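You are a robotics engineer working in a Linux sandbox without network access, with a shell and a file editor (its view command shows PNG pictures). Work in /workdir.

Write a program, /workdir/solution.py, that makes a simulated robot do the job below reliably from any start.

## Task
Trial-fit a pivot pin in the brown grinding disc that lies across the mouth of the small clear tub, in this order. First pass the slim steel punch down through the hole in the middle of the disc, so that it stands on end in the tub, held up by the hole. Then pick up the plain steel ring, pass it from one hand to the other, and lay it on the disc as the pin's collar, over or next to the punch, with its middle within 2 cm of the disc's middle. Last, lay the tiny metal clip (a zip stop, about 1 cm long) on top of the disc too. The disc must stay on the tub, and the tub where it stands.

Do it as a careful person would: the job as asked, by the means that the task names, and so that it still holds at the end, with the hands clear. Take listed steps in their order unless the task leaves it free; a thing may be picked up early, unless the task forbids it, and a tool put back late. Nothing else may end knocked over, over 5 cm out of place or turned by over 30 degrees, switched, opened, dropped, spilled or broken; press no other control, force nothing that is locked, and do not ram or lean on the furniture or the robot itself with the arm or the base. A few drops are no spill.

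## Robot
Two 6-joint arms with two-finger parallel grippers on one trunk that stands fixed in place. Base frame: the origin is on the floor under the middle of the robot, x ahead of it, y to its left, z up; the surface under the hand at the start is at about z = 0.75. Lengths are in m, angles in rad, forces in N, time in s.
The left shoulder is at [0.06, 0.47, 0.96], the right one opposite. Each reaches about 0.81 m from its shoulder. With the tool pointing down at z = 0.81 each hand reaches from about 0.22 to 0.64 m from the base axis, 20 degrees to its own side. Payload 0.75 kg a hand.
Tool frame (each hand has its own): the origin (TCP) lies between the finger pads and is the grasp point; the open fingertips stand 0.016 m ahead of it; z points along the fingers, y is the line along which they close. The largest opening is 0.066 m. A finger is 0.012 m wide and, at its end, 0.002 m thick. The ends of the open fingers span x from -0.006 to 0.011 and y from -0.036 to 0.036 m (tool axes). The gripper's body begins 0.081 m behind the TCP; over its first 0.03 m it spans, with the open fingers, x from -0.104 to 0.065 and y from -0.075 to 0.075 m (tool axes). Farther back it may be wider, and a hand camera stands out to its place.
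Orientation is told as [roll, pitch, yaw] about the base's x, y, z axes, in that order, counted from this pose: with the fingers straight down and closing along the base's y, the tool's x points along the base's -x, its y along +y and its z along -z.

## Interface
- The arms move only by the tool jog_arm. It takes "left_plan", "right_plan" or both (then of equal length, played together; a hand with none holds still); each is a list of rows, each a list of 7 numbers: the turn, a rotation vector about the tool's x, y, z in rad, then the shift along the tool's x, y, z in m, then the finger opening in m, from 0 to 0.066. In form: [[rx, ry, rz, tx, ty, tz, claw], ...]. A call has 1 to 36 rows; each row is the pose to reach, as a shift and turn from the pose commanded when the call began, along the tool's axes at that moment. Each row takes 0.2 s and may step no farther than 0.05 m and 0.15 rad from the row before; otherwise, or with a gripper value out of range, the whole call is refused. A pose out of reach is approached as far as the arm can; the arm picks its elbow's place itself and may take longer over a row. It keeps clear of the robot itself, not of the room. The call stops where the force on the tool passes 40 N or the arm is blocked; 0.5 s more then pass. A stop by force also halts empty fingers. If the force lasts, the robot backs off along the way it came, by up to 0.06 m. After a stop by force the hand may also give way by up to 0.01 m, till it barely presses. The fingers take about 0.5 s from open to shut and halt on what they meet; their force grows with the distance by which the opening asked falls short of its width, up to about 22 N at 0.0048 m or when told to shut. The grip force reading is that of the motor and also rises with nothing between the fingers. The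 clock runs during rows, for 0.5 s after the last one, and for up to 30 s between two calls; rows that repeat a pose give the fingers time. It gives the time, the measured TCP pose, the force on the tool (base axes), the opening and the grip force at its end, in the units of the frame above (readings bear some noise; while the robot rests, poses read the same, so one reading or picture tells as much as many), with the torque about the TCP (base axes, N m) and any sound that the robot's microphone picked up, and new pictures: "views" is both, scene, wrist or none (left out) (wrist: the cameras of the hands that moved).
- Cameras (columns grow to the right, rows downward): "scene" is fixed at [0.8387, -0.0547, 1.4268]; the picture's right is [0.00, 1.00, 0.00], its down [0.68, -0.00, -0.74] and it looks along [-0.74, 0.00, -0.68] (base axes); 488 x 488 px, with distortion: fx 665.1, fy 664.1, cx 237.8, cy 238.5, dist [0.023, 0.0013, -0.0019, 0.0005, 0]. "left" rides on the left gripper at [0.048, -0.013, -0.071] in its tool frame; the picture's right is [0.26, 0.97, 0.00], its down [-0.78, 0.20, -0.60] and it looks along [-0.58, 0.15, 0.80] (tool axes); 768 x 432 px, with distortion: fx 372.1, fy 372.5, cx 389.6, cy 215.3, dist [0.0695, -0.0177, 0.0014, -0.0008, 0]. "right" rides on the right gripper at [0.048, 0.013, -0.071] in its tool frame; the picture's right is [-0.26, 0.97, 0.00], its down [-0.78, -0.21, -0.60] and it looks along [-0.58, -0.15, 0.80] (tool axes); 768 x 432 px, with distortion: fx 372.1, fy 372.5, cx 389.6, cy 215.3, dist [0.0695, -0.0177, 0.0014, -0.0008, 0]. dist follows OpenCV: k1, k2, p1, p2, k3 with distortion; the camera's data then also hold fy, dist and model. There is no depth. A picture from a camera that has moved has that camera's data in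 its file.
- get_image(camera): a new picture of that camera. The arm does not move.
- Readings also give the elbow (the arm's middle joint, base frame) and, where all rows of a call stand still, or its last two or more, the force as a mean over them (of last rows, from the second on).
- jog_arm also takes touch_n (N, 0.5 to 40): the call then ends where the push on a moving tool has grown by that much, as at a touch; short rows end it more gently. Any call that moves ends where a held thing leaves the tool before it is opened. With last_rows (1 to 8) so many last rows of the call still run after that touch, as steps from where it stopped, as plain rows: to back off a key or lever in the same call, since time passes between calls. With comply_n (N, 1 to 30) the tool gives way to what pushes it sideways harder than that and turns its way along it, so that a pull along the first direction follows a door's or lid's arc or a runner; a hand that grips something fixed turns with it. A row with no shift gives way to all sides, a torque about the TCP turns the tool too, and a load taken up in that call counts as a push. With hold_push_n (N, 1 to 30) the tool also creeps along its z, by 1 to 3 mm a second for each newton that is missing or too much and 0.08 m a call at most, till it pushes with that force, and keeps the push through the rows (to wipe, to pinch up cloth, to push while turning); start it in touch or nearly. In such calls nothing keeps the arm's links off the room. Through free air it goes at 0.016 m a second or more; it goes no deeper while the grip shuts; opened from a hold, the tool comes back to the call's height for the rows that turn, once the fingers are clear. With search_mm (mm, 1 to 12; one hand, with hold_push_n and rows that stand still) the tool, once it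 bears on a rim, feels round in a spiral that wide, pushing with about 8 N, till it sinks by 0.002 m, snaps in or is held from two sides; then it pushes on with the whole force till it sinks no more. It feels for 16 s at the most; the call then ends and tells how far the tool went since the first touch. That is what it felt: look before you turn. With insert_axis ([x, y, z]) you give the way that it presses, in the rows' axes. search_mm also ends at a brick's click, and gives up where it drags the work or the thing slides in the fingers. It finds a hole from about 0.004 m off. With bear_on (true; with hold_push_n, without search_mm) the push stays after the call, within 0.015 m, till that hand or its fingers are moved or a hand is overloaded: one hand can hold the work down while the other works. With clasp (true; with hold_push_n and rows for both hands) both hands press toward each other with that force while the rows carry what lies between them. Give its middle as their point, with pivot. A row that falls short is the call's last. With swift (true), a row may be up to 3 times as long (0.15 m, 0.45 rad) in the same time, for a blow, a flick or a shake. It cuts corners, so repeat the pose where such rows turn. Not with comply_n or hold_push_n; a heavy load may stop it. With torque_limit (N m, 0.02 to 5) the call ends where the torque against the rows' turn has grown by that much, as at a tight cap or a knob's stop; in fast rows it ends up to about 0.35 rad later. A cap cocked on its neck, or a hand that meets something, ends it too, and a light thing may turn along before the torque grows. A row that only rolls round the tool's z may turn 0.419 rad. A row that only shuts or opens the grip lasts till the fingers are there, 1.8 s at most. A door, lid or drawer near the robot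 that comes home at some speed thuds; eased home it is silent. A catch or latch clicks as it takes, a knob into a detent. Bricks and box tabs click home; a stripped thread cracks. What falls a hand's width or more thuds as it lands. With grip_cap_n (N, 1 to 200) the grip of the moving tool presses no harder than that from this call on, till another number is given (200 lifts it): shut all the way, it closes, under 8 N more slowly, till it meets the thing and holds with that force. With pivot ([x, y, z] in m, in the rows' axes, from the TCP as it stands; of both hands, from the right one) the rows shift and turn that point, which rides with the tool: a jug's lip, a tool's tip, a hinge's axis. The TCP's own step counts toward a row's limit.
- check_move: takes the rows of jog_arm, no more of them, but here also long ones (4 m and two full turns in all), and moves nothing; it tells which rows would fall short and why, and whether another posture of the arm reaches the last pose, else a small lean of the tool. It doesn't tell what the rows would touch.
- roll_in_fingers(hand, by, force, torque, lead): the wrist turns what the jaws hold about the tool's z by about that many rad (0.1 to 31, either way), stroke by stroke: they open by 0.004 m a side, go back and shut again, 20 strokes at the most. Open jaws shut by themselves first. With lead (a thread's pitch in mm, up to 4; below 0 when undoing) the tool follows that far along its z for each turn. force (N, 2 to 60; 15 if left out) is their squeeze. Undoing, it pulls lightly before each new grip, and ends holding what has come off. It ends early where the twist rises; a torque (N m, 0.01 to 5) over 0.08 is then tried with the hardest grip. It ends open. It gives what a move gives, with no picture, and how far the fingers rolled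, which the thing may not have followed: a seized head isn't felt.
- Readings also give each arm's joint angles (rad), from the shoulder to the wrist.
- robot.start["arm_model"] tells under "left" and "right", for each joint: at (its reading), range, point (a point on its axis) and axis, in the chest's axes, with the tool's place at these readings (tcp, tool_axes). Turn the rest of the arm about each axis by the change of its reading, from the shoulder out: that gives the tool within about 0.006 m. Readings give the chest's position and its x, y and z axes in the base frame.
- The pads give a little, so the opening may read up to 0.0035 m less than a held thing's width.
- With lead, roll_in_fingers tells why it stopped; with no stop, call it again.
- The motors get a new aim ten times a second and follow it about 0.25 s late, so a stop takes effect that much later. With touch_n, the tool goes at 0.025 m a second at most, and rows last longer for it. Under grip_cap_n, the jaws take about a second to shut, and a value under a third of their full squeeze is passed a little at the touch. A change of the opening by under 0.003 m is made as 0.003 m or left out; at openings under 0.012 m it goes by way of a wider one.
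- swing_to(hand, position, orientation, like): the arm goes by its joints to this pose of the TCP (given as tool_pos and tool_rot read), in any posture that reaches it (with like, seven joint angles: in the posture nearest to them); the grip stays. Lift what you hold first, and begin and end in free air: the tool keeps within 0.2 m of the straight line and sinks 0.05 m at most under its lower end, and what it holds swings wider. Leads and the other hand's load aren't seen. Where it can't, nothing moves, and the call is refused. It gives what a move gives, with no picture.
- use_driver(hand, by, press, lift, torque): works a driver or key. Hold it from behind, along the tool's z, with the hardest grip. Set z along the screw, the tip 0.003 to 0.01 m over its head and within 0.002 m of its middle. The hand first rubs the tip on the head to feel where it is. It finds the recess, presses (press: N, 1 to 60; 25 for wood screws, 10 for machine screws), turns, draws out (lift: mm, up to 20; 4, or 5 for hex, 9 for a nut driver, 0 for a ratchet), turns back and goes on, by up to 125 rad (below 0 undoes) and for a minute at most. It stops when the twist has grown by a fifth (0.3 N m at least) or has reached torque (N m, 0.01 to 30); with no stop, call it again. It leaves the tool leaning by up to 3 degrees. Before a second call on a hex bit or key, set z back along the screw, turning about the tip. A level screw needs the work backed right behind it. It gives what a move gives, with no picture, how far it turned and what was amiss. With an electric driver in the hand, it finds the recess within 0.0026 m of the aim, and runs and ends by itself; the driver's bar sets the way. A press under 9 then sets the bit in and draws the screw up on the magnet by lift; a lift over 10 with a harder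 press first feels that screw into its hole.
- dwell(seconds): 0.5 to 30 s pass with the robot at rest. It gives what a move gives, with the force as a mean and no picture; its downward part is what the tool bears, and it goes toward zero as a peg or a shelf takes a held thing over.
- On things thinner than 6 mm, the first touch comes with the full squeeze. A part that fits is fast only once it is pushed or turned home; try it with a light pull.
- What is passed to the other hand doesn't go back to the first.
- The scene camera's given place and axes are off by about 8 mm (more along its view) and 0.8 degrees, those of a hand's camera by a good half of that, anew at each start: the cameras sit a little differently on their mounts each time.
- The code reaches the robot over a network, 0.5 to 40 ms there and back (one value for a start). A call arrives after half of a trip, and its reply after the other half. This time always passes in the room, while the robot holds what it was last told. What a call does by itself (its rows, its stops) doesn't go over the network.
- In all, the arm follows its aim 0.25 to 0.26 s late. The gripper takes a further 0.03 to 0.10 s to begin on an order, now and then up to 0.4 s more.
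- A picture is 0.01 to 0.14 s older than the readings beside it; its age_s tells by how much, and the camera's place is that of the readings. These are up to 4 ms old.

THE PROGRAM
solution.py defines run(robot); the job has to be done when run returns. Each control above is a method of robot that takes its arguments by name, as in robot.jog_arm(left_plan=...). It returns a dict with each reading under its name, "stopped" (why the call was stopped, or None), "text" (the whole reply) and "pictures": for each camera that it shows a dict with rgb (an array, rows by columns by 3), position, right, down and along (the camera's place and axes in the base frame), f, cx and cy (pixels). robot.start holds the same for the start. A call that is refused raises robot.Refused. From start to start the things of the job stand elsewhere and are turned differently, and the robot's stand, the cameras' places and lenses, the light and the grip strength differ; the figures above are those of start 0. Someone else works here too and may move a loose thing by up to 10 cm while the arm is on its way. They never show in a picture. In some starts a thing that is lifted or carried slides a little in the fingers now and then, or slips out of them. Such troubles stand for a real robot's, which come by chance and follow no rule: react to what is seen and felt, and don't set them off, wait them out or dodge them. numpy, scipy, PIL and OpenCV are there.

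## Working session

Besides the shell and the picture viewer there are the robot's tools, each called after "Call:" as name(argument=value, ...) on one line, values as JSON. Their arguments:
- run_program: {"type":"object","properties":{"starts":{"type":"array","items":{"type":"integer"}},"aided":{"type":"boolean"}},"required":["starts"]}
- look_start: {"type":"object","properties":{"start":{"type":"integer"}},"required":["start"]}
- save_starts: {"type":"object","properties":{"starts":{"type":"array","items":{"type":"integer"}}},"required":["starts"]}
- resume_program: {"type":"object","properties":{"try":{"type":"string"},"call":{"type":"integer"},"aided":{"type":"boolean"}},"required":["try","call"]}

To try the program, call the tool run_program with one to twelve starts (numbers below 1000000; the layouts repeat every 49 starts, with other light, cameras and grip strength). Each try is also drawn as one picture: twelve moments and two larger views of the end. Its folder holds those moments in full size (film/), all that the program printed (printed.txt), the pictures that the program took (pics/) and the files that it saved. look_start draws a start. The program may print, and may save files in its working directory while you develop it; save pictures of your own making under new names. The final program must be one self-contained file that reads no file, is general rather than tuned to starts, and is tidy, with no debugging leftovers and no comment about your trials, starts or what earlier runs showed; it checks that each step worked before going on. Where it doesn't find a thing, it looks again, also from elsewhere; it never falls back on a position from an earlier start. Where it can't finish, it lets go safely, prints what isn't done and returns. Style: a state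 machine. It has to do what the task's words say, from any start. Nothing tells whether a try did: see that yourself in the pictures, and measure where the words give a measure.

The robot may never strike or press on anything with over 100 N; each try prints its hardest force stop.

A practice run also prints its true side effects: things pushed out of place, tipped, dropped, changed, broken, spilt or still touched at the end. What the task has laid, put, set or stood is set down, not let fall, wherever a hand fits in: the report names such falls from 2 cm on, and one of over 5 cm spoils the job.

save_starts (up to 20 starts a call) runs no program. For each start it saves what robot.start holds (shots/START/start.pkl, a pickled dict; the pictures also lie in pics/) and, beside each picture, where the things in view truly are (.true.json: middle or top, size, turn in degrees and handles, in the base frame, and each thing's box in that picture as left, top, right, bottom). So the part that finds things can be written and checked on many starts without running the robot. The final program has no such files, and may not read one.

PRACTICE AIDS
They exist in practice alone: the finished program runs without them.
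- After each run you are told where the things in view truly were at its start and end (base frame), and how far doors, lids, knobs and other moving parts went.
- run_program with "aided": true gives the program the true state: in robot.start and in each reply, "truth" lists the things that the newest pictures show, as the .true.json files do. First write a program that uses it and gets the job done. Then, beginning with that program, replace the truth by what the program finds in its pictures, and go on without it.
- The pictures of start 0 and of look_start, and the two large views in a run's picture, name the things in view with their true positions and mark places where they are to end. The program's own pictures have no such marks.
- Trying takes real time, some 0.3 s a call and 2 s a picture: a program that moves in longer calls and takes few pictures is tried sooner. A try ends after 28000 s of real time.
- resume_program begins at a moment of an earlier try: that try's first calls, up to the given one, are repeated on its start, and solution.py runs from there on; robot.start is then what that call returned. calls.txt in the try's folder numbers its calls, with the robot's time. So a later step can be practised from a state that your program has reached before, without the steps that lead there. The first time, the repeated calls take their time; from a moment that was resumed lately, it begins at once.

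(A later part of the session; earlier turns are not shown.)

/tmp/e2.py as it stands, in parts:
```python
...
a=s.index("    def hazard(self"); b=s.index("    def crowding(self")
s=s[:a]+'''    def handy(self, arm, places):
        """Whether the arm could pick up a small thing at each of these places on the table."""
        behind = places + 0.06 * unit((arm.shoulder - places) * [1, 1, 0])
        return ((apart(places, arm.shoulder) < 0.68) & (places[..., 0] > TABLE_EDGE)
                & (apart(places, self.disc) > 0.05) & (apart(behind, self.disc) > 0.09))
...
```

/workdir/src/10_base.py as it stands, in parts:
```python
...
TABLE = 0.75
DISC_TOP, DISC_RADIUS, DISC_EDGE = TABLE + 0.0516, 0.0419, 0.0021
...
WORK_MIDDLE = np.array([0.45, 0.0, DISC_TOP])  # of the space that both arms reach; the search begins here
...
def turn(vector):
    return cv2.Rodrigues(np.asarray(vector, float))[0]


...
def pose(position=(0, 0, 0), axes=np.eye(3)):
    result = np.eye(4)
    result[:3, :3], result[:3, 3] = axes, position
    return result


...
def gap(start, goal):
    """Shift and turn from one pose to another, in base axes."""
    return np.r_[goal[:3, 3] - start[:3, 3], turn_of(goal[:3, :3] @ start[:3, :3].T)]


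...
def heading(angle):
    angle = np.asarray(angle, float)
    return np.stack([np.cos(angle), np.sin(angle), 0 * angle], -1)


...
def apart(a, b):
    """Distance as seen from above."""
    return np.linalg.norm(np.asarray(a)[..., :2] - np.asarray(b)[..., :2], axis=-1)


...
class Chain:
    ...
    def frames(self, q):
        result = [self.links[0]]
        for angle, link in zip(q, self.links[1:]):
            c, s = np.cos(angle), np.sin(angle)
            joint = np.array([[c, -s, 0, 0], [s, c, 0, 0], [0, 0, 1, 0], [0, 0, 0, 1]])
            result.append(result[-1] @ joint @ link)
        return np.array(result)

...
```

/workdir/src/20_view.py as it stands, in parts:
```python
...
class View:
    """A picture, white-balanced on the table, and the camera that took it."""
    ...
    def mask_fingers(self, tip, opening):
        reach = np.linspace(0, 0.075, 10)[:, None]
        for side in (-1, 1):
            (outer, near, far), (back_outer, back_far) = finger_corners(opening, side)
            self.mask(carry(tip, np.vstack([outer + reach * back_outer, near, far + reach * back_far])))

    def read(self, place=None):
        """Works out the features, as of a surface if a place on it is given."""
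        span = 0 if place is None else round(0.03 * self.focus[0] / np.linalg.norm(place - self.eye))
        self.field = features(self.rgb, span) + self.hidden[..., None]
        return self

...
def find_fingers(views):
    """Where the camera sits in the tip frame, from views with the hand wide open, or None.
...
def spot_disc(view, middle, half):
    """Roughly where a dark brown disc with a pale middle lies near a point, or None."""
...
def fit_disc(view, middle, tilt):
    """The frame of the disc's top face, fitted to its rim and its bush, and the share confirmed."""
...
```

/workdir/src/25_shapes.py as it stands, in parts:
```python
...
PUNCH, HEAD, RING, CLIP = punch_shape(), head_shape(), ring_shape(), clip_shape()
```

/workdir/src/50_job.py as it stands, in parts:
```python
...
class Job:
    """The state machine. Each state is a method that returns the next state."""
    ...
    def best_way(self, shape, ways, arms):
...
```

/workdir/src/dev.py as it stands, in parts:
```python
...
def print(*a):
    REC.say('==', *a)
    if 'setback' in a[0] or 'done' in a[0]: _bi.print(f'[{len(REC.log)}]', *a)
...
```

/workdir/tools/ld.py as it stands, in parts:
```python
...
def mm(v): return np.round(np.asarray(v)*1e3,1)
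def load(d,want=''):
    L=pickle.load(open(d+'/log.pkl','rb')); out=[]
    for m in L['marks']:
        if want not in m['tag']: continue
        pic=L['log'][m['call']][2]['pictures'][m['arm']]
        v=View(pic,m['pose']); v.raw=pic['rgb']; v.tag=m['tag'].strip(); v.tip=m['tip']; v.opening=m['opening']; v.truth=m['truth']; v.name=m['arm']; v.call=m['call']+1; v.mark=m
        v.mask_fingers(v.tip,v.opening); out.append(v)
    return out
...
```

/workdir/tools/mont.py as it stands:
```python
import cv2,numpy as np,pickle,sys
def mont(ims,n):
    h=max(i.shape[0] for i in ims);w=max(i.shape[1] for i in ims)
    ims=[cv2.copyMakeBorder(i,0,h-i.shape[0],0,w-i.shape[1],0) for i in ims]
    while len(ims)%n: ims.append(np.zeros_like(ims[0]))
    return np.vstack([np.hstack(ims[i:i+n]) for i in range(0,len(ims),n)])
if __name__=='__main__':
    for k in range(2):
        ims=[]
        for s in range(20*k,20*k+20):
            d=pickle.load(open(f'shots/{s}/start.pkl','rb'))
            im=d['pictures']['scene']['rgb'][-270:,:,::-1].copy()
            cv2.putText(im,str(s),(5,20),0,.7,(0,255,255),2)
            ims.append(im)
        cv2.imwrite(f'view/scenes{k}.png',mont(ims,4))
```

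Call:
run_program(starts=[40,41,42,43,44], aided=false)

```text
start 40: the program ran to its end; ended at 857 s after 302 calls; force stops 0; side effects: none; picture: runs/032_start40/film.png
truly, at the start (base frame, m): steel punch middle [0.501, 0.197, 0.754], turned -75.0 degrees; small lidded tub middle [0.485, -0.06, 0.774], turned -90.0 degrees; steel ring middle [0.567, 0.118, 0.752], turned -135.0 degrees; grinding disc middle [0.485, -0.06, 0.8], turned -90.0 degrees; zip stop middle [0.652, -0.277, 0.751], turned -104.0 degrees; lid middle [0.405, -0.47, 0.758], turned -90.0 degrees; lid middle [0.555, -0.48, 0.847], turned -90.0 degrees; parts jar middle [0.555, -0.48, 0.797], turned -90.0 degrees; left lid clip middle [0.715, -0.338, 0.798], turned to -0.0 degrees (shut 0.0, open 100.0)
truly, at the end (base frame, m): steel punch middle [0.486, -0.058, 0.786], turned 35.0 degrees; small lidded tub middle [0.485, -0.06, 0.774], turned -90.0 degrees; steel ring middle [0.487, -0.054, 0.804], turned 111.0 degrees; grinding disc middle [0.485, -0.06, 0.8], turned -90.0 degrees; zip stop middle [0.701, -0.249, 0.751], turned -105.0 degrees; lid middle [0.405, -0.47, 0.758], turned -90.0 degrees; lid middle [0.555, -0.48, 0.847], turned -90.0 degrees; parts jar middle [0.555, -0.48, 0.797], turned -90.0 degrees
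truly, parts that move: left lid clip turns from 0 (shut) to 100 (open) degrees: -0 at the start, -0 to -0 on the way, -0 at the end; stapler arm turns from 0 (shut) to 9 (open) degrees: -0 at the start, -0 to -0 on the way, -0 at the end; digital scale tare button slides from 0 (shut) to 2 (open) mm: -0 at the start, -0 to -0 on the way, -0 at the end
prepare
fetch punch
fit punch
inspect
fetch ring
pass ring
lay ring
inspect
fetch clip
setback: the fingers have not caught the clip: they read 0.0000 m
recover
inspect
fetch clip
setback: no hand can get at the clip
recover
inspect
fetch clip
setback: no hand can get at the clip
recover
inspect
fetch clip
setback: no hand can get at the clip
recover
inspect
fetch clip
setback: no hand can get at the clip
recover
inspect
fetch clip
setback: no hand can get at the clip
recover
inspect
fetch clip
setback: no hand can get at the clip
recover
inspect
fetch clip
setback: no hand can get at the clip
recover
recover
recover
finish
not done: clip

start 41: the program ran to its end; ended at 503 s after 188 calls; force stops 0; side effects: none; picture: runs/032_start41/film.png
truly, at the start (base frame, m): steel punch middle [0.433, 0.057, 0.754], turned 42.0 degrees; small lidded tub middle [0.47, -0.11, 0.774], turned -90.0 degrees; steel ring middle [0.517, 0.206, 0.752], turned 113.0 degrees; grinding disc middle [0.47, -0.11, 0.8], turned -90.0 degrees; zip stop middle [0.381, -0.219, 0.751], turned -33.0 degrees; lid middle [0.54, -0.53, 0.847], turned -90.0 degrees; lid middle [0.39, -0.52, 0.758], turned -90.0 degrees
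truly, at the end (base frame, m): steel punch middle [0.468, -0.11, 0.786], turned 180.0 degrees; small lidded tub middle [0.47, -0.11, 0.774], turned -90.0 degrees; steel ring middle [0.465, -0.11, 0.804], turned -53.0 degrees; grinding disc middle [0.47, -0.11, 0.8], turned -90.0 degrees; zip stop middle [0.495, -0.124, 0.803], turned -34.0 degrees; lid middle [0.39, -0.52, 0.758], turned -90.0 degrees; lid middle [0.54, -0.53, 0.847], turned -90.0 degrees; parts jar middle [0.54, -0.53, 0.797], turned -90.0 degrees
truly, parts that move: left lid clip turns from 0 (shut) to 100 (open) degrees: -0 at the start, -0 to -0 on the way, -0 at the end
prepare
fetch punch
fit punch
inspect
fetch ring
pass ring
lay ring
inspect
fetch clip
lay clip
inspect
finish
all done

start 42: the program ran to its end; ended at 294 s after 239 calls; force stops 0; side effects: none; picture: runs/032_start42/film.png
truly, at the start (base frame, m): steel punch middle [0.308, 0.074, 0.754], turned -102.0 degrees; small lidded tub middle [0.41, -0.132, 0.774], turned -90.0 degrees; steel ring middle [0.436, 0.011, 0.752], turned -57.0 degrees; grinding disc middle [0.41, -0.132, 0.8], turned -90.0 degrees; zip stop middle [0.456, -0.434, 0.751], turned 73.0 degrees; lid middle [0.48, -0.552, 0.847], turned -90.0 degrees; parts jar middle [0.48, -0.552, 0.797], turned -90.0 degrees; lid middle [0.33, -0.542, 0.758], turned -90.0 degrees; left lid clip middle [0.64, -0.41, 0.798], turned to -0.0 degrees (shut 0.0, open 100.0); lid middle [0.64, -0.497, 0.809], turned -90.0 degrees; clip-lid box middle [0.64, -0.497, 0.78], turned -90.0 degrees
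truly, at the end (base frame, m): steel punch middle [0.308, 0.074, 0.754], turned -102.0 degrees; small lidded tub middle [0.41, -0.132, 0.774], turned -90.0 degrees; steel ring middle [0.436, 0.011, 0.752], turned -57.0 degrees; grinding disc middle [0.41, -0.132, 0.8], turned -90.0 degrees; zip stop middle [0.456, -0.434, 0.751], turned 73.0 degrees; lid middle [0.48, -0.552, 0.847], turned -90.0 degrees; lid middle [0.33, -0.542, 0.758], turned -90.0 degrees; parts jar middle [0.48, -0.552, 0.797], turned -90.0 degrees; left lid clip middle [0.64, -0.41, 0.798], turned to -0.0 degrees (shut 0.0, open 100.0); lid middle [0.64, -0.497, 0.809], turned -90.0 degrees; clip-lid box middle [0.64, -0.497, 0.78], turned -90.0 degrees
truly, parts that move: left lid clip turns from 0 (shut) to 100 (open) degrees: -0 at the start, -0 to -0 on the way, -0 at the end
prepare
setback: the disc is too far from the left arm
recover
prepare
setback: the disc is too far from the left arm
recover
prepare
setback: the disc is too far from the left arm
recover
prepare
setback: the disc is too far from the left arm
recover
prepare
setback: the disc is too far from the left arm
recover
prepare
setback: the disc is too far from the left arm
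recover
prepare
setback: the disc is too far from the left arm
recover
prepare
setback: the disc is too far from the left arm
recover
prepare
setback: the disc is too far from the left arm
recover
prepare
setback: the disc is too far from the left arm
recover
prepare
setback: the disc is too far from the left arm
recover
prepare
setback: the disc is too far from the left arm
recover
prepare
setback: the disc is too far from the left arm
recover
prepare
setback: the disc is too far from the left arm
recover
prepare
setback: the left camera does not show the fingers
recover
prepare
setback: the left camera does not show the fingers
recover
prepare
setback: the left camera does not show the fingers
recover
prepare
setback: the left camera does not show the fingers
recover
prepare
setback: the left camera does not show the fingers
recover
prepare
setback: the left camera does not show the fingers
recover
prepare
setback: the left camera does not show the fingers
recover
prepare
setback: the left camera does not show the fingers
recover
prepare
setback: the left camera does not show the fingers
recover
prepare
setback: the left camera does not show the fingers
recover
prepare
setback: the left camera does not show the fingers
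recover
prepare
setback: the left camera does not show the fingers
recover
prepare
setback: the left camera does not show the fingers
recover
prepare
setback: the left camera does not show the fingers
recover
recover
recover
recover
finish
not done: punch, ring, clip

start 43: the program ran to its end; ended at 517 s after 196 calls; force stops 0; side effects: none; picture: runs/032_start43/film.png
truly, at the start (base frame, m): steel punch middle [0.392, 0.221, 0.754], turned -147.0 degrees; small lidded tub middle [0.41, -0.044, 0.774], turned -90.0 degrees; steel ring middle [0.538, 0.168, 0.752], turned 83.0 degrees; grinding disc middle [0.41, -0.044, 0.8], turned -90.0 degrees; lid middle [0.48, -0.464, 0.847], turned -90.0 degrees; lid middle [0.33, -0.454, 0.758], turned -90.0 degrees; parts jar middle [0.48, -0.464, 0.797], turned -90.0 degrees; left lid clip middle [0.64, -0.322, 0.798], turned to -0.0 degrees (shut 0.0, open 100.0)
truly, at the end (base frame, m): steel punch middle [0.408, -0.042, 0.786], turned 94.0 degrees; small lidded tub middle [0.41, -0.044, 0.774], turned -90.0 degrees; steel ring middle [0.408, -0.04, 0.804], turned -73.0 degrees; grinding disc middle [0.41, -0.044, 0.8], turned -90.0 degrees; zip stop middle [0.424, -0.07, 0.803], turned 111.0 degrees; lid middle [0.48, -0.464, 0.847], turned -90.0 degrees; lid middle [0.33, -0.454, 0.758], turned -90.0 degrees; parts jar middle [0.48, -0.464, 0.797], turned -90.0 degrees; lid middle [0.64, -0.409, 0.809], turned -90.0 degrees; left lid clip middle [0.64, -0.322, 0.798], turned to -0.0 degrees (shut 0.0, open 100.0); right lid clip middle [0.64, -0.496, 0.798], turned to -0.0 degrees (shut 0.0, open 100.0); clip-lid box middle [0.64, -0.409, 0.78], turned -90.0 degrees
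truly, parts that move: left lid clip turns from 0 (shut) to 100 (open) degrees: -0 at the start, -0 to -0 on the way, -0 at the end; right lid clip turns from 0 (shut) to 100 (open) degrees: -0 at the start, -0 to -0 on the way, -0 at the end
prepare
fetch punch
fit punch
inspect
fetch ring
pass ring
lay ring
inspect
fetch clip
lay clip
inspect
finish
all done

start 44: the program ran to its end; ended at 720 s after 271 calls; force stops 0; side effects: none; picture: runs/032_start44/film.png
truly, at the start (base frame, m): steel punch middle [0.549, 0.159, 0.754], turned -3.0 degrees; small lidded tub middle [0.529, -0.11, 0.774], turned -90.0 degrees; steel ring middle [0.608, 0.041, 0.752], turned -143.0 degrees; grinding disc middle [0.529, -0.11, 0.8], turned -90.0 degrees; zip stop middle [0.67, -0.268, 0.751], turned -118.0 degrees
truly, at the end (base frame, m): steel punch middle [0.527, -0.109, 0.786], turned -174.0 degrees; small lidded tub middle [0.529, -0.11, 0.774], turned -90.0 degrees; steel ring middle [0.525, -0.109, 0.804], turned -2.0 degrees; grinding disc middle [0.529, -0.11, 0.8], turned -90.0 degrees; zip stop middle [0.529, -0.14, 0.803], turned -87.0 degrees; lid middle [0.449, -0.52, 0.758], turned -90.0 degrees; lid middle [0.599, -0.53, 0.847], turned -90.0 degrees; parts jar middle [0.599, -0.53, 0.797], turned -90.0 degrees
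truly, parts that move: left lid clip turns from 0 (shut) to 100 (open) degrees: -0 at the start, -0 to -0 on the way, -0 at the end; stapler arm turns from 0 (shut) to 9 (open) degrees: -0 at the start, -0 to -0 on the way, -0 at the end; digital scale tare button slides from 0 (shut) to 2 (open) mm: -0 at the start, -0 to -0 on the way, -0 at the end
prepare
fetch punch
put down
inspect
fetch punch
fit punch
inspect
fetch ring
rake ring
fetch ring
pass ring
lay ring
inspect
fetch clip
lay clip
inspect
finish
all done
```

View /workdir/runs/032_start42/film.png

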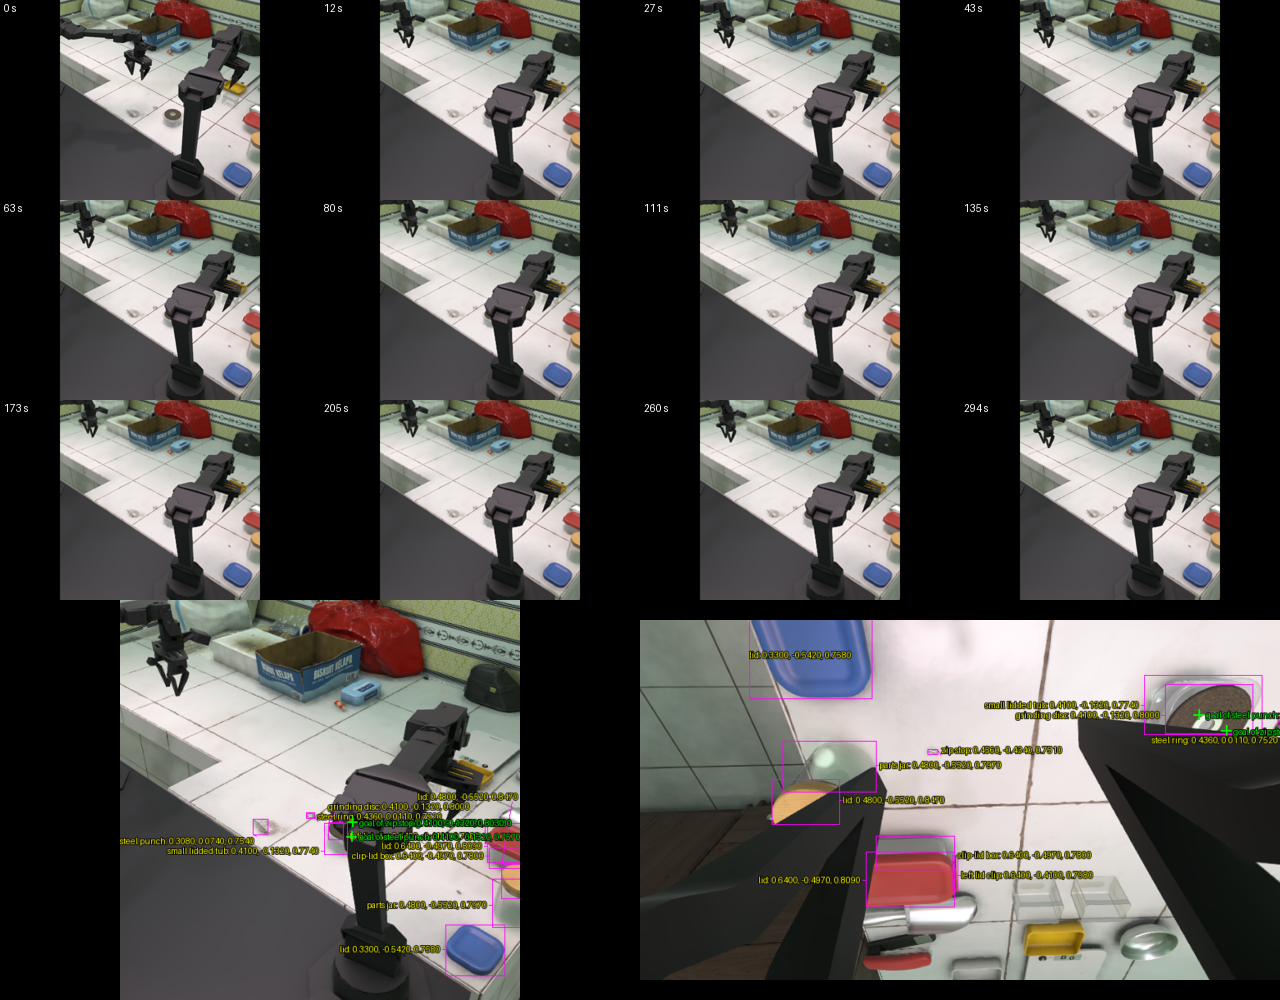

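```bash
cd /workdir && ls runs/032_start42/pics | head -20; head -20 runs/032_start42/calls.txt | cut -c1-200; cat tools/mock.py; cat tools/ld.py
```

```text
000_left.json
000_left.png
000_right.json
000_right.png
000_scene.json
000_scene.png
004_left.json
004_left.png
007_right.json
007_right.png
008_scene.json
008_scene.png
012_left.json
012_left.png
014_right.json
014_right.png
016_scene.json
016_scene.png
020_left.json
020_left.png
1 1.9 s swing_to
2 3.1 s swing_to
3 4.7 s jog_arm
4 4.7 s get_image
5 6.3 s jog_arm
6 6.4 s get_image
7 6.6 s get_image
8 7.5 s swing_to
9 8.3 s swing_to
10 9.8 s jog_arm
11 9.8 s get_image
12 11.6 s jog_arm
13 11.6 s get_image
14 11.7 s get_image
15 12.7 s swing_to
16 13.4 s swing_to
17 14.9 s jog_arm
18 14.9 s get_image
19 16.6 s jog_arm
20 16.7 s get_image
"""Kinematic dry run of the planners, perception stubbed. usage: mock.py starts..."""
exec(open('/workdir/tools/ld.py').read())
import json,glob,traceback
def truth(n):
    T={}
    for f in glob.glob(f'/workdir/shots/{n}/**/*.true.json',recursive=True):
        j=json.load(open(f))
        for t in (j if isinstance(j,list) else j.get('things',[])): T.setdefault(t['name'],t)
    T.setdefault('zip stop',dict(centre=[.35,-.3,.75],yaw=0)); T.setdefault('steel ring',dict(centre=[.35,.2,.75],yaw=0)); T.setdefault('steel punch',dict(centre=[.45,.2,.75],yaw=0))
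    return T
class Mock:
    class Refused(Exception): pass
    def __init__(s,n,jitter):
        s.start=pickle.load(open(f'/workdir/shots/{n}/start.pkl','rb')); s.r={k:v for k,v in s.start.items()}; s.time=0; s.calls=0; s.looks=0
        T=truth(n); s.disc=np.r_[T['grinding disc']['centre'][:2],DISC_TOP]
        s.things={sh:pose(np.r_[T[nm]['centre'][:2],TABLE+sh.height],turn(np.radians(T[nm]['yaw']+180)*Z)) for sh,nm in((PUNCH,'steel punch'),(RING,'steel ring'),(CLIP,'zip stop'))}
        rng=np.random.default_rng(n+1000*jitter)
        if jitter:
            for sh in s.things:
                while 1:
                    f=shifted(s.things[sh],rng.uniform(.03,.1)*heading(rng.uniform(0,6.3))); f[:3,:3]=turn(rng.uniform(0,6.3)*Z)
                    if apart(f[:3,3],s.disc)>(.1 if sh is PUNCH else .075) and f[0,3]>.26 and f[1,3]>s.disc[1]-.3 and min(apart(f[:3,3],[.06,y]) for y in(.47,-.47))<.7: break
                s.things[sh]=f
        s.on=set(); s.minlee=1
    def put(s,arm,q):
        e=arm.motor.end(q); s.r[arm.name+'_joint angles']=np.insert(q,2,0); s.r[arm.name+'_tool_pos']=e[:3,3]; s.r[arm.name+'_tool_rot']=Rotation.from_matrix(e[:3,:3]@TOOL_DOWN).as_euler('xyz')
    def swing_to(s,hand,position,orientation,like):
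        s.put(s.job.arms[hand=='right'],np.delete(like,2)); return dict(s.r,stopped=None)
    def jog_arm(s,**k):
        k.pop('grip_cap_n',0); (n,rows),=k.items(); arm=s.job.arms[n=='right_plan']; s.time+=.5+.2*len(rows); s.calls+=1
        assert len(rows)<=36
        p=np.zeros(6)
        for r in rows:
            assert np.linalg.norm(np.array(r[3:6])-p[3:])<.05 and np.linalg.norm(turn_of(turn(r[:3])@turn(p[:3]).T))<.15,(r,p); p=np.array(r[:6])
        c=sys._getframe(1).f_locals['command']; sl=arm.slack(arm.q); q=arm.q; q=np.clip(q,c+sl[0],c+sl[1]); sl=arm.slack(q); q=np.clip(q,c+sl[0],c+sl[1]); arm.slack_bias*=0
        s.put(arm,q); w=rows[-1][6]
        if w==0: w={PUNCH:.0068,RING:.0212,CLIP:.004}[s.cur]
        s.r[arm.name+'_opening']=w
        return dict(s.r,stopped=None,text='')
    def get_image(s,camera): s.looks+=1; return dict(s.r,stopped=None)
def install(M):
    Shape.refine=lambda self,views,frame,*a,**k:(frame,1.)
    View.read=lambda self,*a:self
    Shape.candidates=lambda self,view,middle,half,count:[(f,1.) for sh,f in M.things.items() if sh is self and apart(f[:3,3],middle)<half*1.1+.01 and view.sees(f[:3,3])>0]
    globals()['find_fingers']=lambda views:views[-1].arm.camera
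    globals()['find_disc']=lambda view,near,tilt=0:pose(M.disc)
    Eyes.disc_from_afar=lambda self:M.disc.copy()
    Eyes.punch_head=lambda self,views:np.array([.003,.003,.0165]) if PUNCH in M.on else None
    Eyes.on_disc=lambda self,sh,views:pose(M.disc) if sh in M.on else None
_fetch,_release,_best=Job.fetch,Job.release,Job.best_way
def fetch(self,shape,arms,side):
    self.robot.cur=shape
    if os.environ.get('REV') and shape is RING and len(arms)==2: arms={self.arms[0]:30,self.arms[1]:0}
    _fetch(self,shape,arms,side)
def release(self,*a):
    M=self.robot; arm=self.holder; f=arm.tip@arm.hold
    if apart(f[:3,3],M.disc)<.04: M.on.add(arm.held)
    else: M.things[arm.held]=pose(np.r_[f[:2,3],TABLE+arm.held.height],turn(bearing(f[:3,0])*Z))
    M.out.append(f'{arm.name[0]}:{arm.strain(arm.tip):.1f}'); _release(self,*a)
def best(self,shape,frame,arms):
    arm,tip,o=_best(self,shape,frame,arms); self.robot.out.append(f'[{shape.name} {arm.name[0]} lean {np.degrees(np.arccos(-tip[2,2])):.0f} s{arm.strain(tip):.1f} c{self.room.crowding(tip,o):.1f}]'); return arm,tip,o
_meet=Job.meeting
def meet(self,g,t):
    o,gr=_meet(self,g,t); self.robot.out.append(f'meet {np.int32(100*(o@g.hold)[:3,3])} s{g.strain(o)+t.strain(o@g.hold@gr):.1f}'); return o,gr
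Job.meeting=meet
Job.fetch,Job.release,Job.best_way=fetch,release,best
import builtins
for a in sys.argv[1:]:
    n,j=(list(map(int,a.split(':')))+[0])[:2]; M=Mock(n,j); install(M); M.out=[]; t0=time.time()
    def print(*a):
        if 'setback' in a[0] or 'done' in a[0] or 'put' in a[0]: M.out.append(' '.join(map(str,a)))
    try: M.job=Job(M); M.job.run()
    except Exception: traceback.print_exc()
    builtins.print(a,' '.join(M.out)[:330],f'| t {M.time:.0f} calls {M.calls} looks {M.looks} cpu {time.time()-t0:.0f}',flush=True)
import pickle,sys,os,time,glob
sys.path.insert(0,'/workdir/tools')
from mont import mont
for f in sorted(os.listdir('/workdir/src')):
    if f[:2].isdigit(): exec(compile(open('/workdir/src/'+f).read(),'/workdir/src/'+f,'exec'))
np.set_printoptions(suppress=True,linewidth=200,precision=2)
def mm(v): return np.round(np.asarray(v)*1e3,1)
def load(d,want=''):
    L=pickle.load(open(d+'/log.pkl','rb')); out=[]
    for m in L['marks']:
        if want not in m['tag']: continue
        pic=L['log'][m['call']][2]['pictures'][m['arm']]
        v=View(pic,m['pose']); v.raw=pic['rgb']; v.tag=m['tag'].strip(); v.tip=m['tip']; v.opening=m['opening']; v.truth=m['truth']; v.name=m['arm']; v.call=m['call']+1; v.mark=m
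        v.mask_fingers(v.tip,v.opening); out.append(v)
    return out
def crop(v,P,half,zoom,marks=(),gain=1.):
    c=np.int32(np.round(v.project(P))); im=cv2.copyMakeBorder(v.raw[...,::-1],half+300,half+300,half+300,half+300,0); c=np.clip(c,-250,[1000,700])
    im=im[c[1]+300:c[1]+300+2*half,c[0]+300:c[0]+300+2*half]; im=cv2.resize(np.uint8(np.clip(im*gain,0,255)),None,fx=zoom,fy=zoom,interpolation=cv2.INTER_CUBIC)
    for pts,col in marks:
        for u in v.project(pts): cv2.circle(im,tuple(np.int32(np.round(((u-c+half+.5)*zoom-.5)*16))),16,col,-1,cv2.LINE_AA,4)
    return im
def label(im,t): cv2.putText(im,t,(2,12),0,.42,(0,0,255),1); return im
def register(v):
    """shift the view so that the disc is at its true place"""
    D=np.r_[v.truth['grinding disc']['centre'][:2],DISC_TOP]; f=find_disc(v,D)
    if f is not None: v.pose=shifted(v.pose,D-f[:3,3])
    return D
```

Call:
save_starts(starts=[40,41,42,43,44])

```text
shots/40: start.pkl, pics/000_scene.true.json, pics/000_right.true.json, pics/000_left.true.json
shots/41: start.pkl, pics/000_scene.true.json, pics/000_right.true.json, pics/000_left.true.json
shots/42: start.pkl, pics/000_scene.true.json, pics/000_right.true.json, pics/000_left.true.json
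shots/43: start.pkl, pics/000_scene.true.json, pics/000_right.true.json, pics/000_left.true.json
shots/44: start.pkl, pics/000_scene.true.json, pics/000_right.true.json, pics/000_left.true.json
```

```bash
cd /workdir && cat > /tmp/a.py <<'EOF'
exec(open('/workdir/tools/ld.py').read())
import json
from PIL import Image
for n in range(45):
    s=pickle.load(open(f'shots/{n}/start.pkl','rb')); p=s['pictures']['scene']
    T={}
    for f in glob.glob(f'/workdir/shots/{n}/**/*.true.json',recursive=True):
        j=json.load(open(f))
        for t in (j if isinstance(j,list) else j.get('things',[])): T.setdefault(t['name'],t)
    d=np.array(T['grinding disc']['centre'])
    out=[]
    for k in('scene','left','right'):
        m=spot_disc(View(s['pictures'][k]),WORK_MIDDLE,.3); out.append(None if m is None else int(apart(m,d)*1e3))
    print(n,np.round(p['position'],2),round(p['f']),p['rgb'].shape[:2],d[:2],out)
def pic(f):
    j=json.load(open(f+'.json')); j['rgb']=np.array(Image.open(f+'.png').convert('RGB')); return j
print(json.load(open('runs/032_start42/pics/008_scene.json')))
print(spot_disc(View(pic('runs/032_start42/pics/008_scene')),WORK_MIDDLE,.3))
EOF
python3 /tmp/a.py
```

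```text
0 [ 0.84 -0.05  1.43] 665 (488, 488) [ 0.38 -0.06] [23, 20, 25]
1 [ 0.9  -0.29  1.34] 588 (488, 488) [ 0.37 -0.11] [14, None, 10]
2 [1.03 0.28 1.35] 569 (488, 488) [ 0.5  -0.06] [17, None, 21]
3 [ 0.69 -0.9   2.19] 665 (488, 488) [ 0.37 -0.06] [30, 13, 6]
4 [0.72 0.21 1.49] 596 (488, 488) [ 0.45 -0.11] [10, 10, 17]
5 [ 0.85 -0.23  1.45] 581 (488, 488) [ 0.47 -0.01] [5, 10, 14]
6 [0.99 0.26 1.34] 570 (488, 488) [0.41 0.01] [2, 31, 15]
7 [1.05 0.59 1.66] 665 (488, 488) [ 0.53 -0.06] [10, None, 11]
8 [0.73 0.53 1.33] 551 (488, 488) [ 0.42 -0.06] [15, 12, 13]
9 [ 1.05 -0.33  1.41] 543 (488, 488) [ 0.51 -0.06] [6, None, 10]
10 [0.38 0.7  1.33] 601 (488, 488) [ 0.45 -0.01] [11, None, 6]
11 [ 1.2  -0.23  1.71] 665 (488, 488) [ 0.45 -0.06] [6, 16, 24]
12 [0.76 0.06 1.54] 612 (488, 488) [ 0.41 -0.09] [16, 21, 16]
13 [0.61 1.09 1.42] 582 (488, 488) [ 0.43 -0.06] [16, None, 10]
14 [ 0.96 -0.01  1.45] 579 (488, 488) [ 0.43 -0.06] [10, 10, 19]
15 [0.67 0.3  1.57] 600 (488, 488) [ 0.37 -0.06] [8, 25, 5]
16 [0.89 0.17 1.51] 500 (488, 488) [ 0.37 -0.06] [3, 9, 5]
17 [0.69 0.5  1.38] 538 (488, 488) [ 0.47 -0.06] [14, None, 3]
18 [ 0.62 -0.52  1.44] 584 (488, 488) [ 0.46 -0.06] [6, 22, 12]
19 [0.97 0.13 1.41] 572 (488, 488) [ 0.38 -0.06] [11, 21, 20]
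20 [0.85 0.27 1.41] 591 (488, 488) [ 0.41 -0.09] [18, 10, 29]
21 [ 0.88 -0.12  1.49] 595 (488, 488) [ 0.46 -0.06] [19, 9, 16]
22 [0.76 0.32 1.46] 544 (488, 488) [ 0.42 -0.06] [5, 10, 10]
23 [ 0.97 -0.06  1.55] 569 (488, 488) [ 0.51 -0.06] [11, None, 13]
24 [0.87 0.53 1.8 ] 665 (488, 488) [ 0.45 -0.06] [10, 18, 6]
25 [ 0.67 -0.69  1.34] 599 (488, 488) [ 0.38 -0.06] [26, 28, 9]
26 [0.96 0.24 1.42] 576 (488, 488) [0.41 0.01] [6, 14, 11]
27 [ 0.75 -0.05  1.52] 605 (488, 488) [ 0.43 -0.06] [7, 26, 21]
28 [ 0.05 -0.35  1.53] 628 (488, 488) [ 0.39 -0.11] [9, 20, 7]
29 [0.92 0.2  1.47] 525 (488, 488) [ 0.44 -0.01] [1, 35, 1]
30 [ 1.01 -0.3   1.28] 652 (488, 488) [ 0.48 -0.11] [20, 13, 10]
31 [ 0.34 -0.6   1.4 ] 612 (488, 488) [ 0.44 -0.01] [11, None, 8]
32 [ 1.13 -0.12  1.34] 614 (488, 488) [ 0.48 -0.06] [11, None, None]
33 [0.69 0.49 1.49] 608 (488, 488) [ 0.53 -0.01] [21, None, 8]
34 [0.95 0.33 1.35] 601 (488, 488) [ 0.48 -0.06] [28, 17, 331]
35 [0.73 0.38 1.5 ] 545 (488, 488) [ 0.46 -0.09] [9, 25, 34]
36 [0.84 0.16 1.56] 571 (488, 488) [ 0.46 -0.06] [10, 8, 24]
37 [ 0.81 -0.77  1.69] 665 (488, 488) [ 0.41 -0.04] [22, 12, 2]
38 [0.62 0.33 1.51] 622 (488, 488) [ 0.45 -0.06] [16, None, 4]
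39 [0.9  0.18 1.49] 629 (488, 488) [ 0.47 -0.01] [22, None, 387]
40 [1.02 0.21 1.48] 547 (488, 488) [ 0.48 -0.06] [11, None, 3]
41 [0.81 0.25 1.5 ] 573 (488, 488) [ 0.47 -0.11] [4, 25, 17]
42 [-0.44 -0.78  1.66] 665 (488, 488) [ 0.41 -0.13] [29, 0, None]
43 [1.11 0.37 1.65] 665 (488, 488) [ 0.41 -0.04] [16, 5, 12]
44 [1.07 0.84 1.42] 413 (488, 488) [ 0.53 -0.11] [11, None, 15]
{'position': [-0.4415, -0.776, 1.6605], 'right': [0.6716, -0.7409, 0.0], 'down': [-0.4366, -0.3958, -0.8079], 'along': [0.5986, 0.5426, -0.5893], 'f': 665.1, 'cx': 237.8, 'cy': 238.5, 'fy': 664.1, 'dist': [0.023, 0.0013, -0.0019, 0.0005, 0], 'model': 'radial', 'age_s': 0.106}
[ 0.77 -0.27  0.8 ]
```

View /workdir/runs/032_start40/film.png

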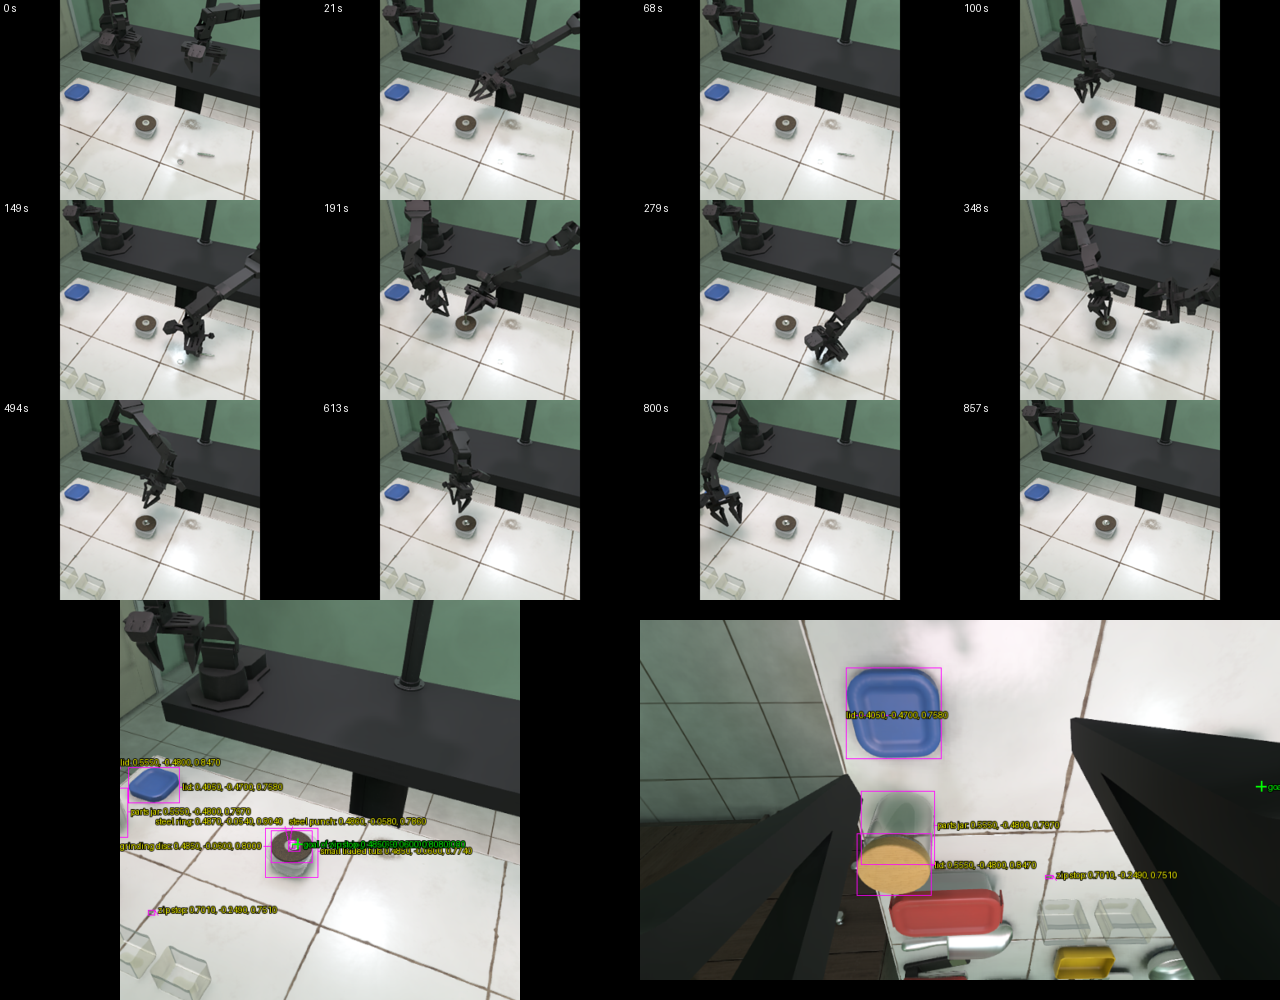

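```bash
cd /workdir && cat > tools/farmap.py <<'EOF'
exec(open('/workdir/tools/ld.py').read())
import json
class R:
    class Refused(Exception): pass
    start=pickle.load(open('/workdir/shots/40/start.pkl','rb'))
job=Job(R); job.room.disc=job.room.home=np.array([.485,-.06,DISC_TOP])
def far(shape,ways,arm,bear,yaw):
    lo,hi=.6,.78
    for _ in range(6):
        r=(lo+hi)/2; p=np.r_[(arm.shoulder+r*heading(bear))[:2],TABLE+shape.height]
        try: job.best_way(shape,ways(shape,pose(p,turn(yaw*Z))),{arm:0}); lo=r
        except OutOfReach: hi=r
    return lo
if __name__=='__main__':
    L,Rr=job.arms
    print('shoulders',L.shoulder,Rr.shoulder)
    print('clip ',[round(far(CLIP,grasps,Rr,.33,.33+y),3) for y in np.radians([0,15,30,45,60,90])])
    print('punch',[round(far(PUNCH,grasps,L,-.4,-.4+y),3) for y in np.radians([0,30,60,75,90])])
    print('ring ',far(RING,grasps,L,-.4,0),'poke',far(RING,pokes,L,-.4,0))
    for q2 in(1.0,.9,.8,.7,.6,.5):
        q=Rr.EASY_POSTURE.copy(); q[2]=q2; f=Rr.real.frames(q); print(q2,np.linalg.norm(f[4,:3,3]-Rr.shoulder),np.linalg.norm(f[4,:3,3]-f[6,:3,3]))
    D={}
    for n in range(45):
        for f in glob.glob(f'/workdir/shots/{n}/**/*.true.json',recursive=True):
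            j=json.load(open(f))
            for t in (j if isinstance(j,list) else j.get('things',[])):
                if t['name'] in('zip stop','steel ring','steel punch'): D.setdefault(t['name'],{})[n]=min(apart(t['centre'],a.shoulder) for a in job.arms)
    for k,v in D.items(): print(k,len(v),np.sort(list(v.values()))[-14:].round(3).tolist())
EOF
python3 tools/farmap.py
```

```text
shoulders [0.06 0.47 0.96] [ 0.06 -0.47  0.96]
clip  [0.701, 0.696, 0.679, 0.653, 0.679, 0.701]
punch [0.701, 0.701, 0.698, 0.687, 0.665]
ring  0.7012499999999999 poke 0.7153124999999999
1.0 0.5575369008952895 0.21571543280517627
0.9 0.5686848039759771 0.21571543323584952
0.8 0.5784114615673779 0.21571543365678797
0.7 0.5866925536320816 0.2157154340512101
0.6 0.593507374989366 0.2157154344033915
0.5 0.5988388868515534 0.21571543469929194
steel punch 45 [0.513, 0.518, 0.521, 0.535, 0.536, 0.536, 0.543, 0.546, 0.556, 0.564, 0.572, 0.579, 0.592, 0.621]
steel ring 45 [0.582, 0.586, 0.589, 0.592, 0.593, 0.597, 0.617, 0.618, 0.619, 0.632, 0.635, 0.648, 0.652, 0.696]
zip stop 42 [0.567, 0.568, 0.57, 0.584, 0.611, 0.613, 0.615, 0.623, 0.624, 0.625, 0.643, 0.645, 0.659, 0.672]
```

```bash
cd /workdir && cat > /tmp/a.py <<'EOF'
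exec(open('/workdir/tools/ld.py').read())
import json
class R:
    class Refused(Exception): pass
for n in range(45):
    s=pickle.load(open(f'shots/{n}/start.pkl','rb')); R.start=s; job=Job(R)
    T={}
    for f in glob.glob(f'/workdir/shots/{n}/**/*.true.json',recursive=True):
        j=json.load(open(f))
        for t in (j if isinstance(j,list) else j.get('things',[])): T.setdefault(t['name'],t)
    d=np.array(T['grinding disc']['centre'])
    out=[]
    for arm in job.arms:
        v=View(s['pictures'][arm.name]); v.mask_fingers(arm.tip,arm.opening)
        m=spot_disc(v,WORK_MIDDLE,.3)
        if m is None: out.append('-'); continue
        f,sh=fit_disc(v,m,.1); out.append(f'{apart(m,d)*1e3:.0f}/{sh:.2f}/{np.linalg.norm(m-v.eye):.2f}')
    print(n,*out,end=' | ')
EOF
python3 /tmp/a.py; grep -h "TRUTH zip stop" runs/0[23]*/trace.txt | awk '$0 ~ /0\.751\] -> .*0\.751\]/' | cut -c1-110 | head -30
```

```text
0 21/0.72/0.37 26/0.66/0.35 | 1 - 10/0.42/0.38 | 2 - 22/1.00/0.34 | 3 14/0.45/0.35 6/0.92/0.27 | 4 11/0.36/0.36 17/0.77/0.37 | 5 11/0.60/0.41 14/0.69/0.36 | 6 31/0.67/0.38 17/0.67/0.33 | 7 - 10/0.87/0.36 | 8 12/0.91/0.35 13/0.76/0.35 | 9 - 11/0.94/0.46 | 10 - 7/0.37/0.30 | 11 16/0.45/0.38 23/0.44/0.43 | 12 22/0.59/0.32 16/0.66/0.39 | 13 - 8/0.83/0.40 | 14 10/0.36/0.35 20/0.64/0.28 | 15 25/0.51/0.30 5/1.00/0.39 | 16 10/0.62/0.34 5/0.93/0.39 | 17 - - | 18 22/0.79/0.41 12/0.78/0.34 | 19 21/0.79/0.37 21/0.93/0.35 | 20 11/0.71/0.33 29/1.00/0.41 | 21 9/0.23/0.36 16/0.57/0.35 | 22 10/1.00/0.45 11/0.72/0.28 | 23 - 13/0.26/0.35 | 24 18/0.63/0.38 6/0.63/0.30 | 25 28/0.28/0.36 11/0.81/0.32 | 26 15/0.47/0.38 11/0.57/0.30 | 27 27/0.58/0.40 22/0.89/0.41 | 28 20/0.72/0.30 8/0.61/0.35 | 29 36/0.93/0.41 1/0.42/0.31 | 30 14/0.48/0.36 10/0.81/0.37 | 31 - 9/0.63/0.39 | 32 - - | 33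 - 9/0.54/0.38 | 34 18/0.78/0.38 331/0.27/0.55 | 35 25/0.69/0.40 327/0.27/0.64 | 36 9/0.82/0.48 24/0.69/0.32 | 37 13/0.89/0.41 2/0.89/0.34 | 38 - 5/0.72/0.34 | 39 - 387/0.38/0.54 | 40 - 4/0.26/0.35 | 41 25/0.39/0.37 17/0.56/0.39 | 42 0/0.63/0.32 - | 43 6/0.90/0.38 13/0.74/0.35 | 44 - 15/0.81/0.45 | 205   636 TRUTH zip stop [0.513, -0.294, 0.751] -> [0.609, -0.296, 0.751] -92.0 0
162   433 TRUTH zip stop [0.495, -0.212, 0.751] -> [0.526, -0.135, 0.751] 177.0 0
160   445 TRUTH zip stop [0.559, -0.167, 0.751] -> [0.608, -0.196, 0.751] -148.0 0
156   417 TRUTH zip stop [0.546, -0.178, 0.751] -> [0.479, -0.114, 0.751] -135.0 0
168   477 TRUTH zip stop [0.637, -0.263, 0.751] -> [0.565, -0.288, 0.751] -81.0 0
```

```bash
cd /workdir && for k in study_disc calibrate_arms lay_clip; do echo $k $(grep -h "disc $k" runs/02[6-9]*/trace.txt runs/03[01]*/trace.txt | wc -l) none: $(grep -h "disc $k" runs/02[6-9]*/trace.txt runs/03[01]*/trace.txt | grep -c None); done; grep "disc study_disc.*None" runs/02[6-9]*/trace.txt runs/03[01]*/trace.txt | head
cat > /tmp/a.py <<'EOF'
exec(open('/workdir/tools/ld.py').read())
import json
from PIL import Image
def pic(f):
    j=json.load(open(f+'.json')); j['rgb']=np.array(Image.open(f+'.png').convert('RGB')); return j
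class R:
    class Refused(Exception): pass
_fo=fit_outline; shares=[]
def fit_outline(*a):
    r=_fo(*a); shares.append(r[1]); return r
R.start=pickle.load(open('shots/42/start.pkl','rb')); job=Job(R); arm=job.arms[0]; c0=arm.camera
for f in sorted(glob.glob('runs/032_start42/pics/*left.png'))[1:18]:
    v=View(pic(f[:-4])); v.arm,v.opening=arm,.066
    c=find_fingers([View(R.start['pictures']['left']),v])
    if c is not None: arm.camera=c
    g=gap(c0,arm.camera); print(os.path.basename(f),'%.2f'%shares[-1],mm(g[:3]),np.degrees(g[3:]).round(1))
out=[]
for d in sorted(glob.glob('runs/029*')+glob.glob('runs/031*')+glob.glob('runs/032*')):
    n=d.split('start')[1]
    if not os.path.exists(f'shots/{n}'): continue
    R.start=pickle.load(open(f'shots/{n}/start.pkl','rb')); job=Job(R)
    for arm in job.arms:
        f=sorted(glob.glob(f'{d}/pics/*{arm.name}.png'))[1]
        v=View(pic(f[:-4])); v.arm,v.opening=arm,.066; find_fingers([View(R.start['pictures'][arm.name]),v]); out.append(round(float(shares[-1]),2))
print(sorted(out))
EOF
python3 /tmp/a.py
```

```text
study_disc 526 none: 0
calibrate_arms 0 none: 0
lay_clip 27 none: 0
004_left.png 1.00 [-3.5  0.6 -1.9] [ 0.1 -0.1  0.2]
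012_left.png 1.00 [-3.5  0.7 -2. ] [ 0.2 -0.1  0.2]
020_left.png 1.00 [-3.5  0.7 -2. ] [ 0.2 -0.1  0.2]
027_left.png 1.00 [-3.5  0.7 -2. ] [ 0.2 -0.1  0.2]
034_left.png 1.00 [-3.5  0.6 -1.9] [ 0.2 -0.1  0.2]
041_left.png 1.00 [-3.5  0.7 -2. ] [ 0.2 -0.1  0.2]
048_left.png 1.00 [-3.5  0.7 -1.9] [ 0.2 -0.1  0.2]
055_left.png 1.00 [-3.5  0.7 -1.9] [ 0.2 -0.1  0.2]
062_left.png 1.00 [-3.5  0.7 -1.9] [ 0.2 -0.1  0.2]
069_left.png 1.00 [-3.5  0.7 -2. ] [ 0.2 -0.1  0.2]
076_left.png 1.00 [-3.5  0.7 -2. ] [ 0.2 -0.1  0.2]
083_left.png 1.00 [-3.5  0.7 -1.9] [ 0.2 -0.1  0.2]
090_left.png 1.00 [-3.5  0.8 -1.9] [ 0.2 -0.1  0.2]
097_left.png 1.00 [-3.5  0.7 -1.9] [ 0.2 -0.1  0.2]
104_left.png 1.00 [-3.5  0.7 -2. ] [ 0.2 -0.1  0.2]
107_left.png 1.00 [-3.5  0.7 -2. ] [ 0.2 -0.1  0.2]
109_left.png 1.00 [-3.5  0.7 -2. ] [ 0.2 -0.1  0.2]
[0.99, 0.99, 0.99, 1.0, 1.0, 1.0, 1.0, 1.0, 1.0, 1.0, 1.0, 1.0, 1.0, 1.0, 1.0, 1.0, 1.0, 1.0, 1.0, 1.0, 1.0, 1.0, 1.0, 1.0, 1.0, 1.0, 1.0, 1.0, 1.0, 1.0, 1.0, 1.0, 1.0, 1.0, 1.0, 1.0, 1.0, 1.0, 1.0, 1.0, 1.0, 1.0, 1.0, 1.0, 1.0, 1.0, 1.0, 1.0, 1.0, 1.0, 1.0, 1.0]
```

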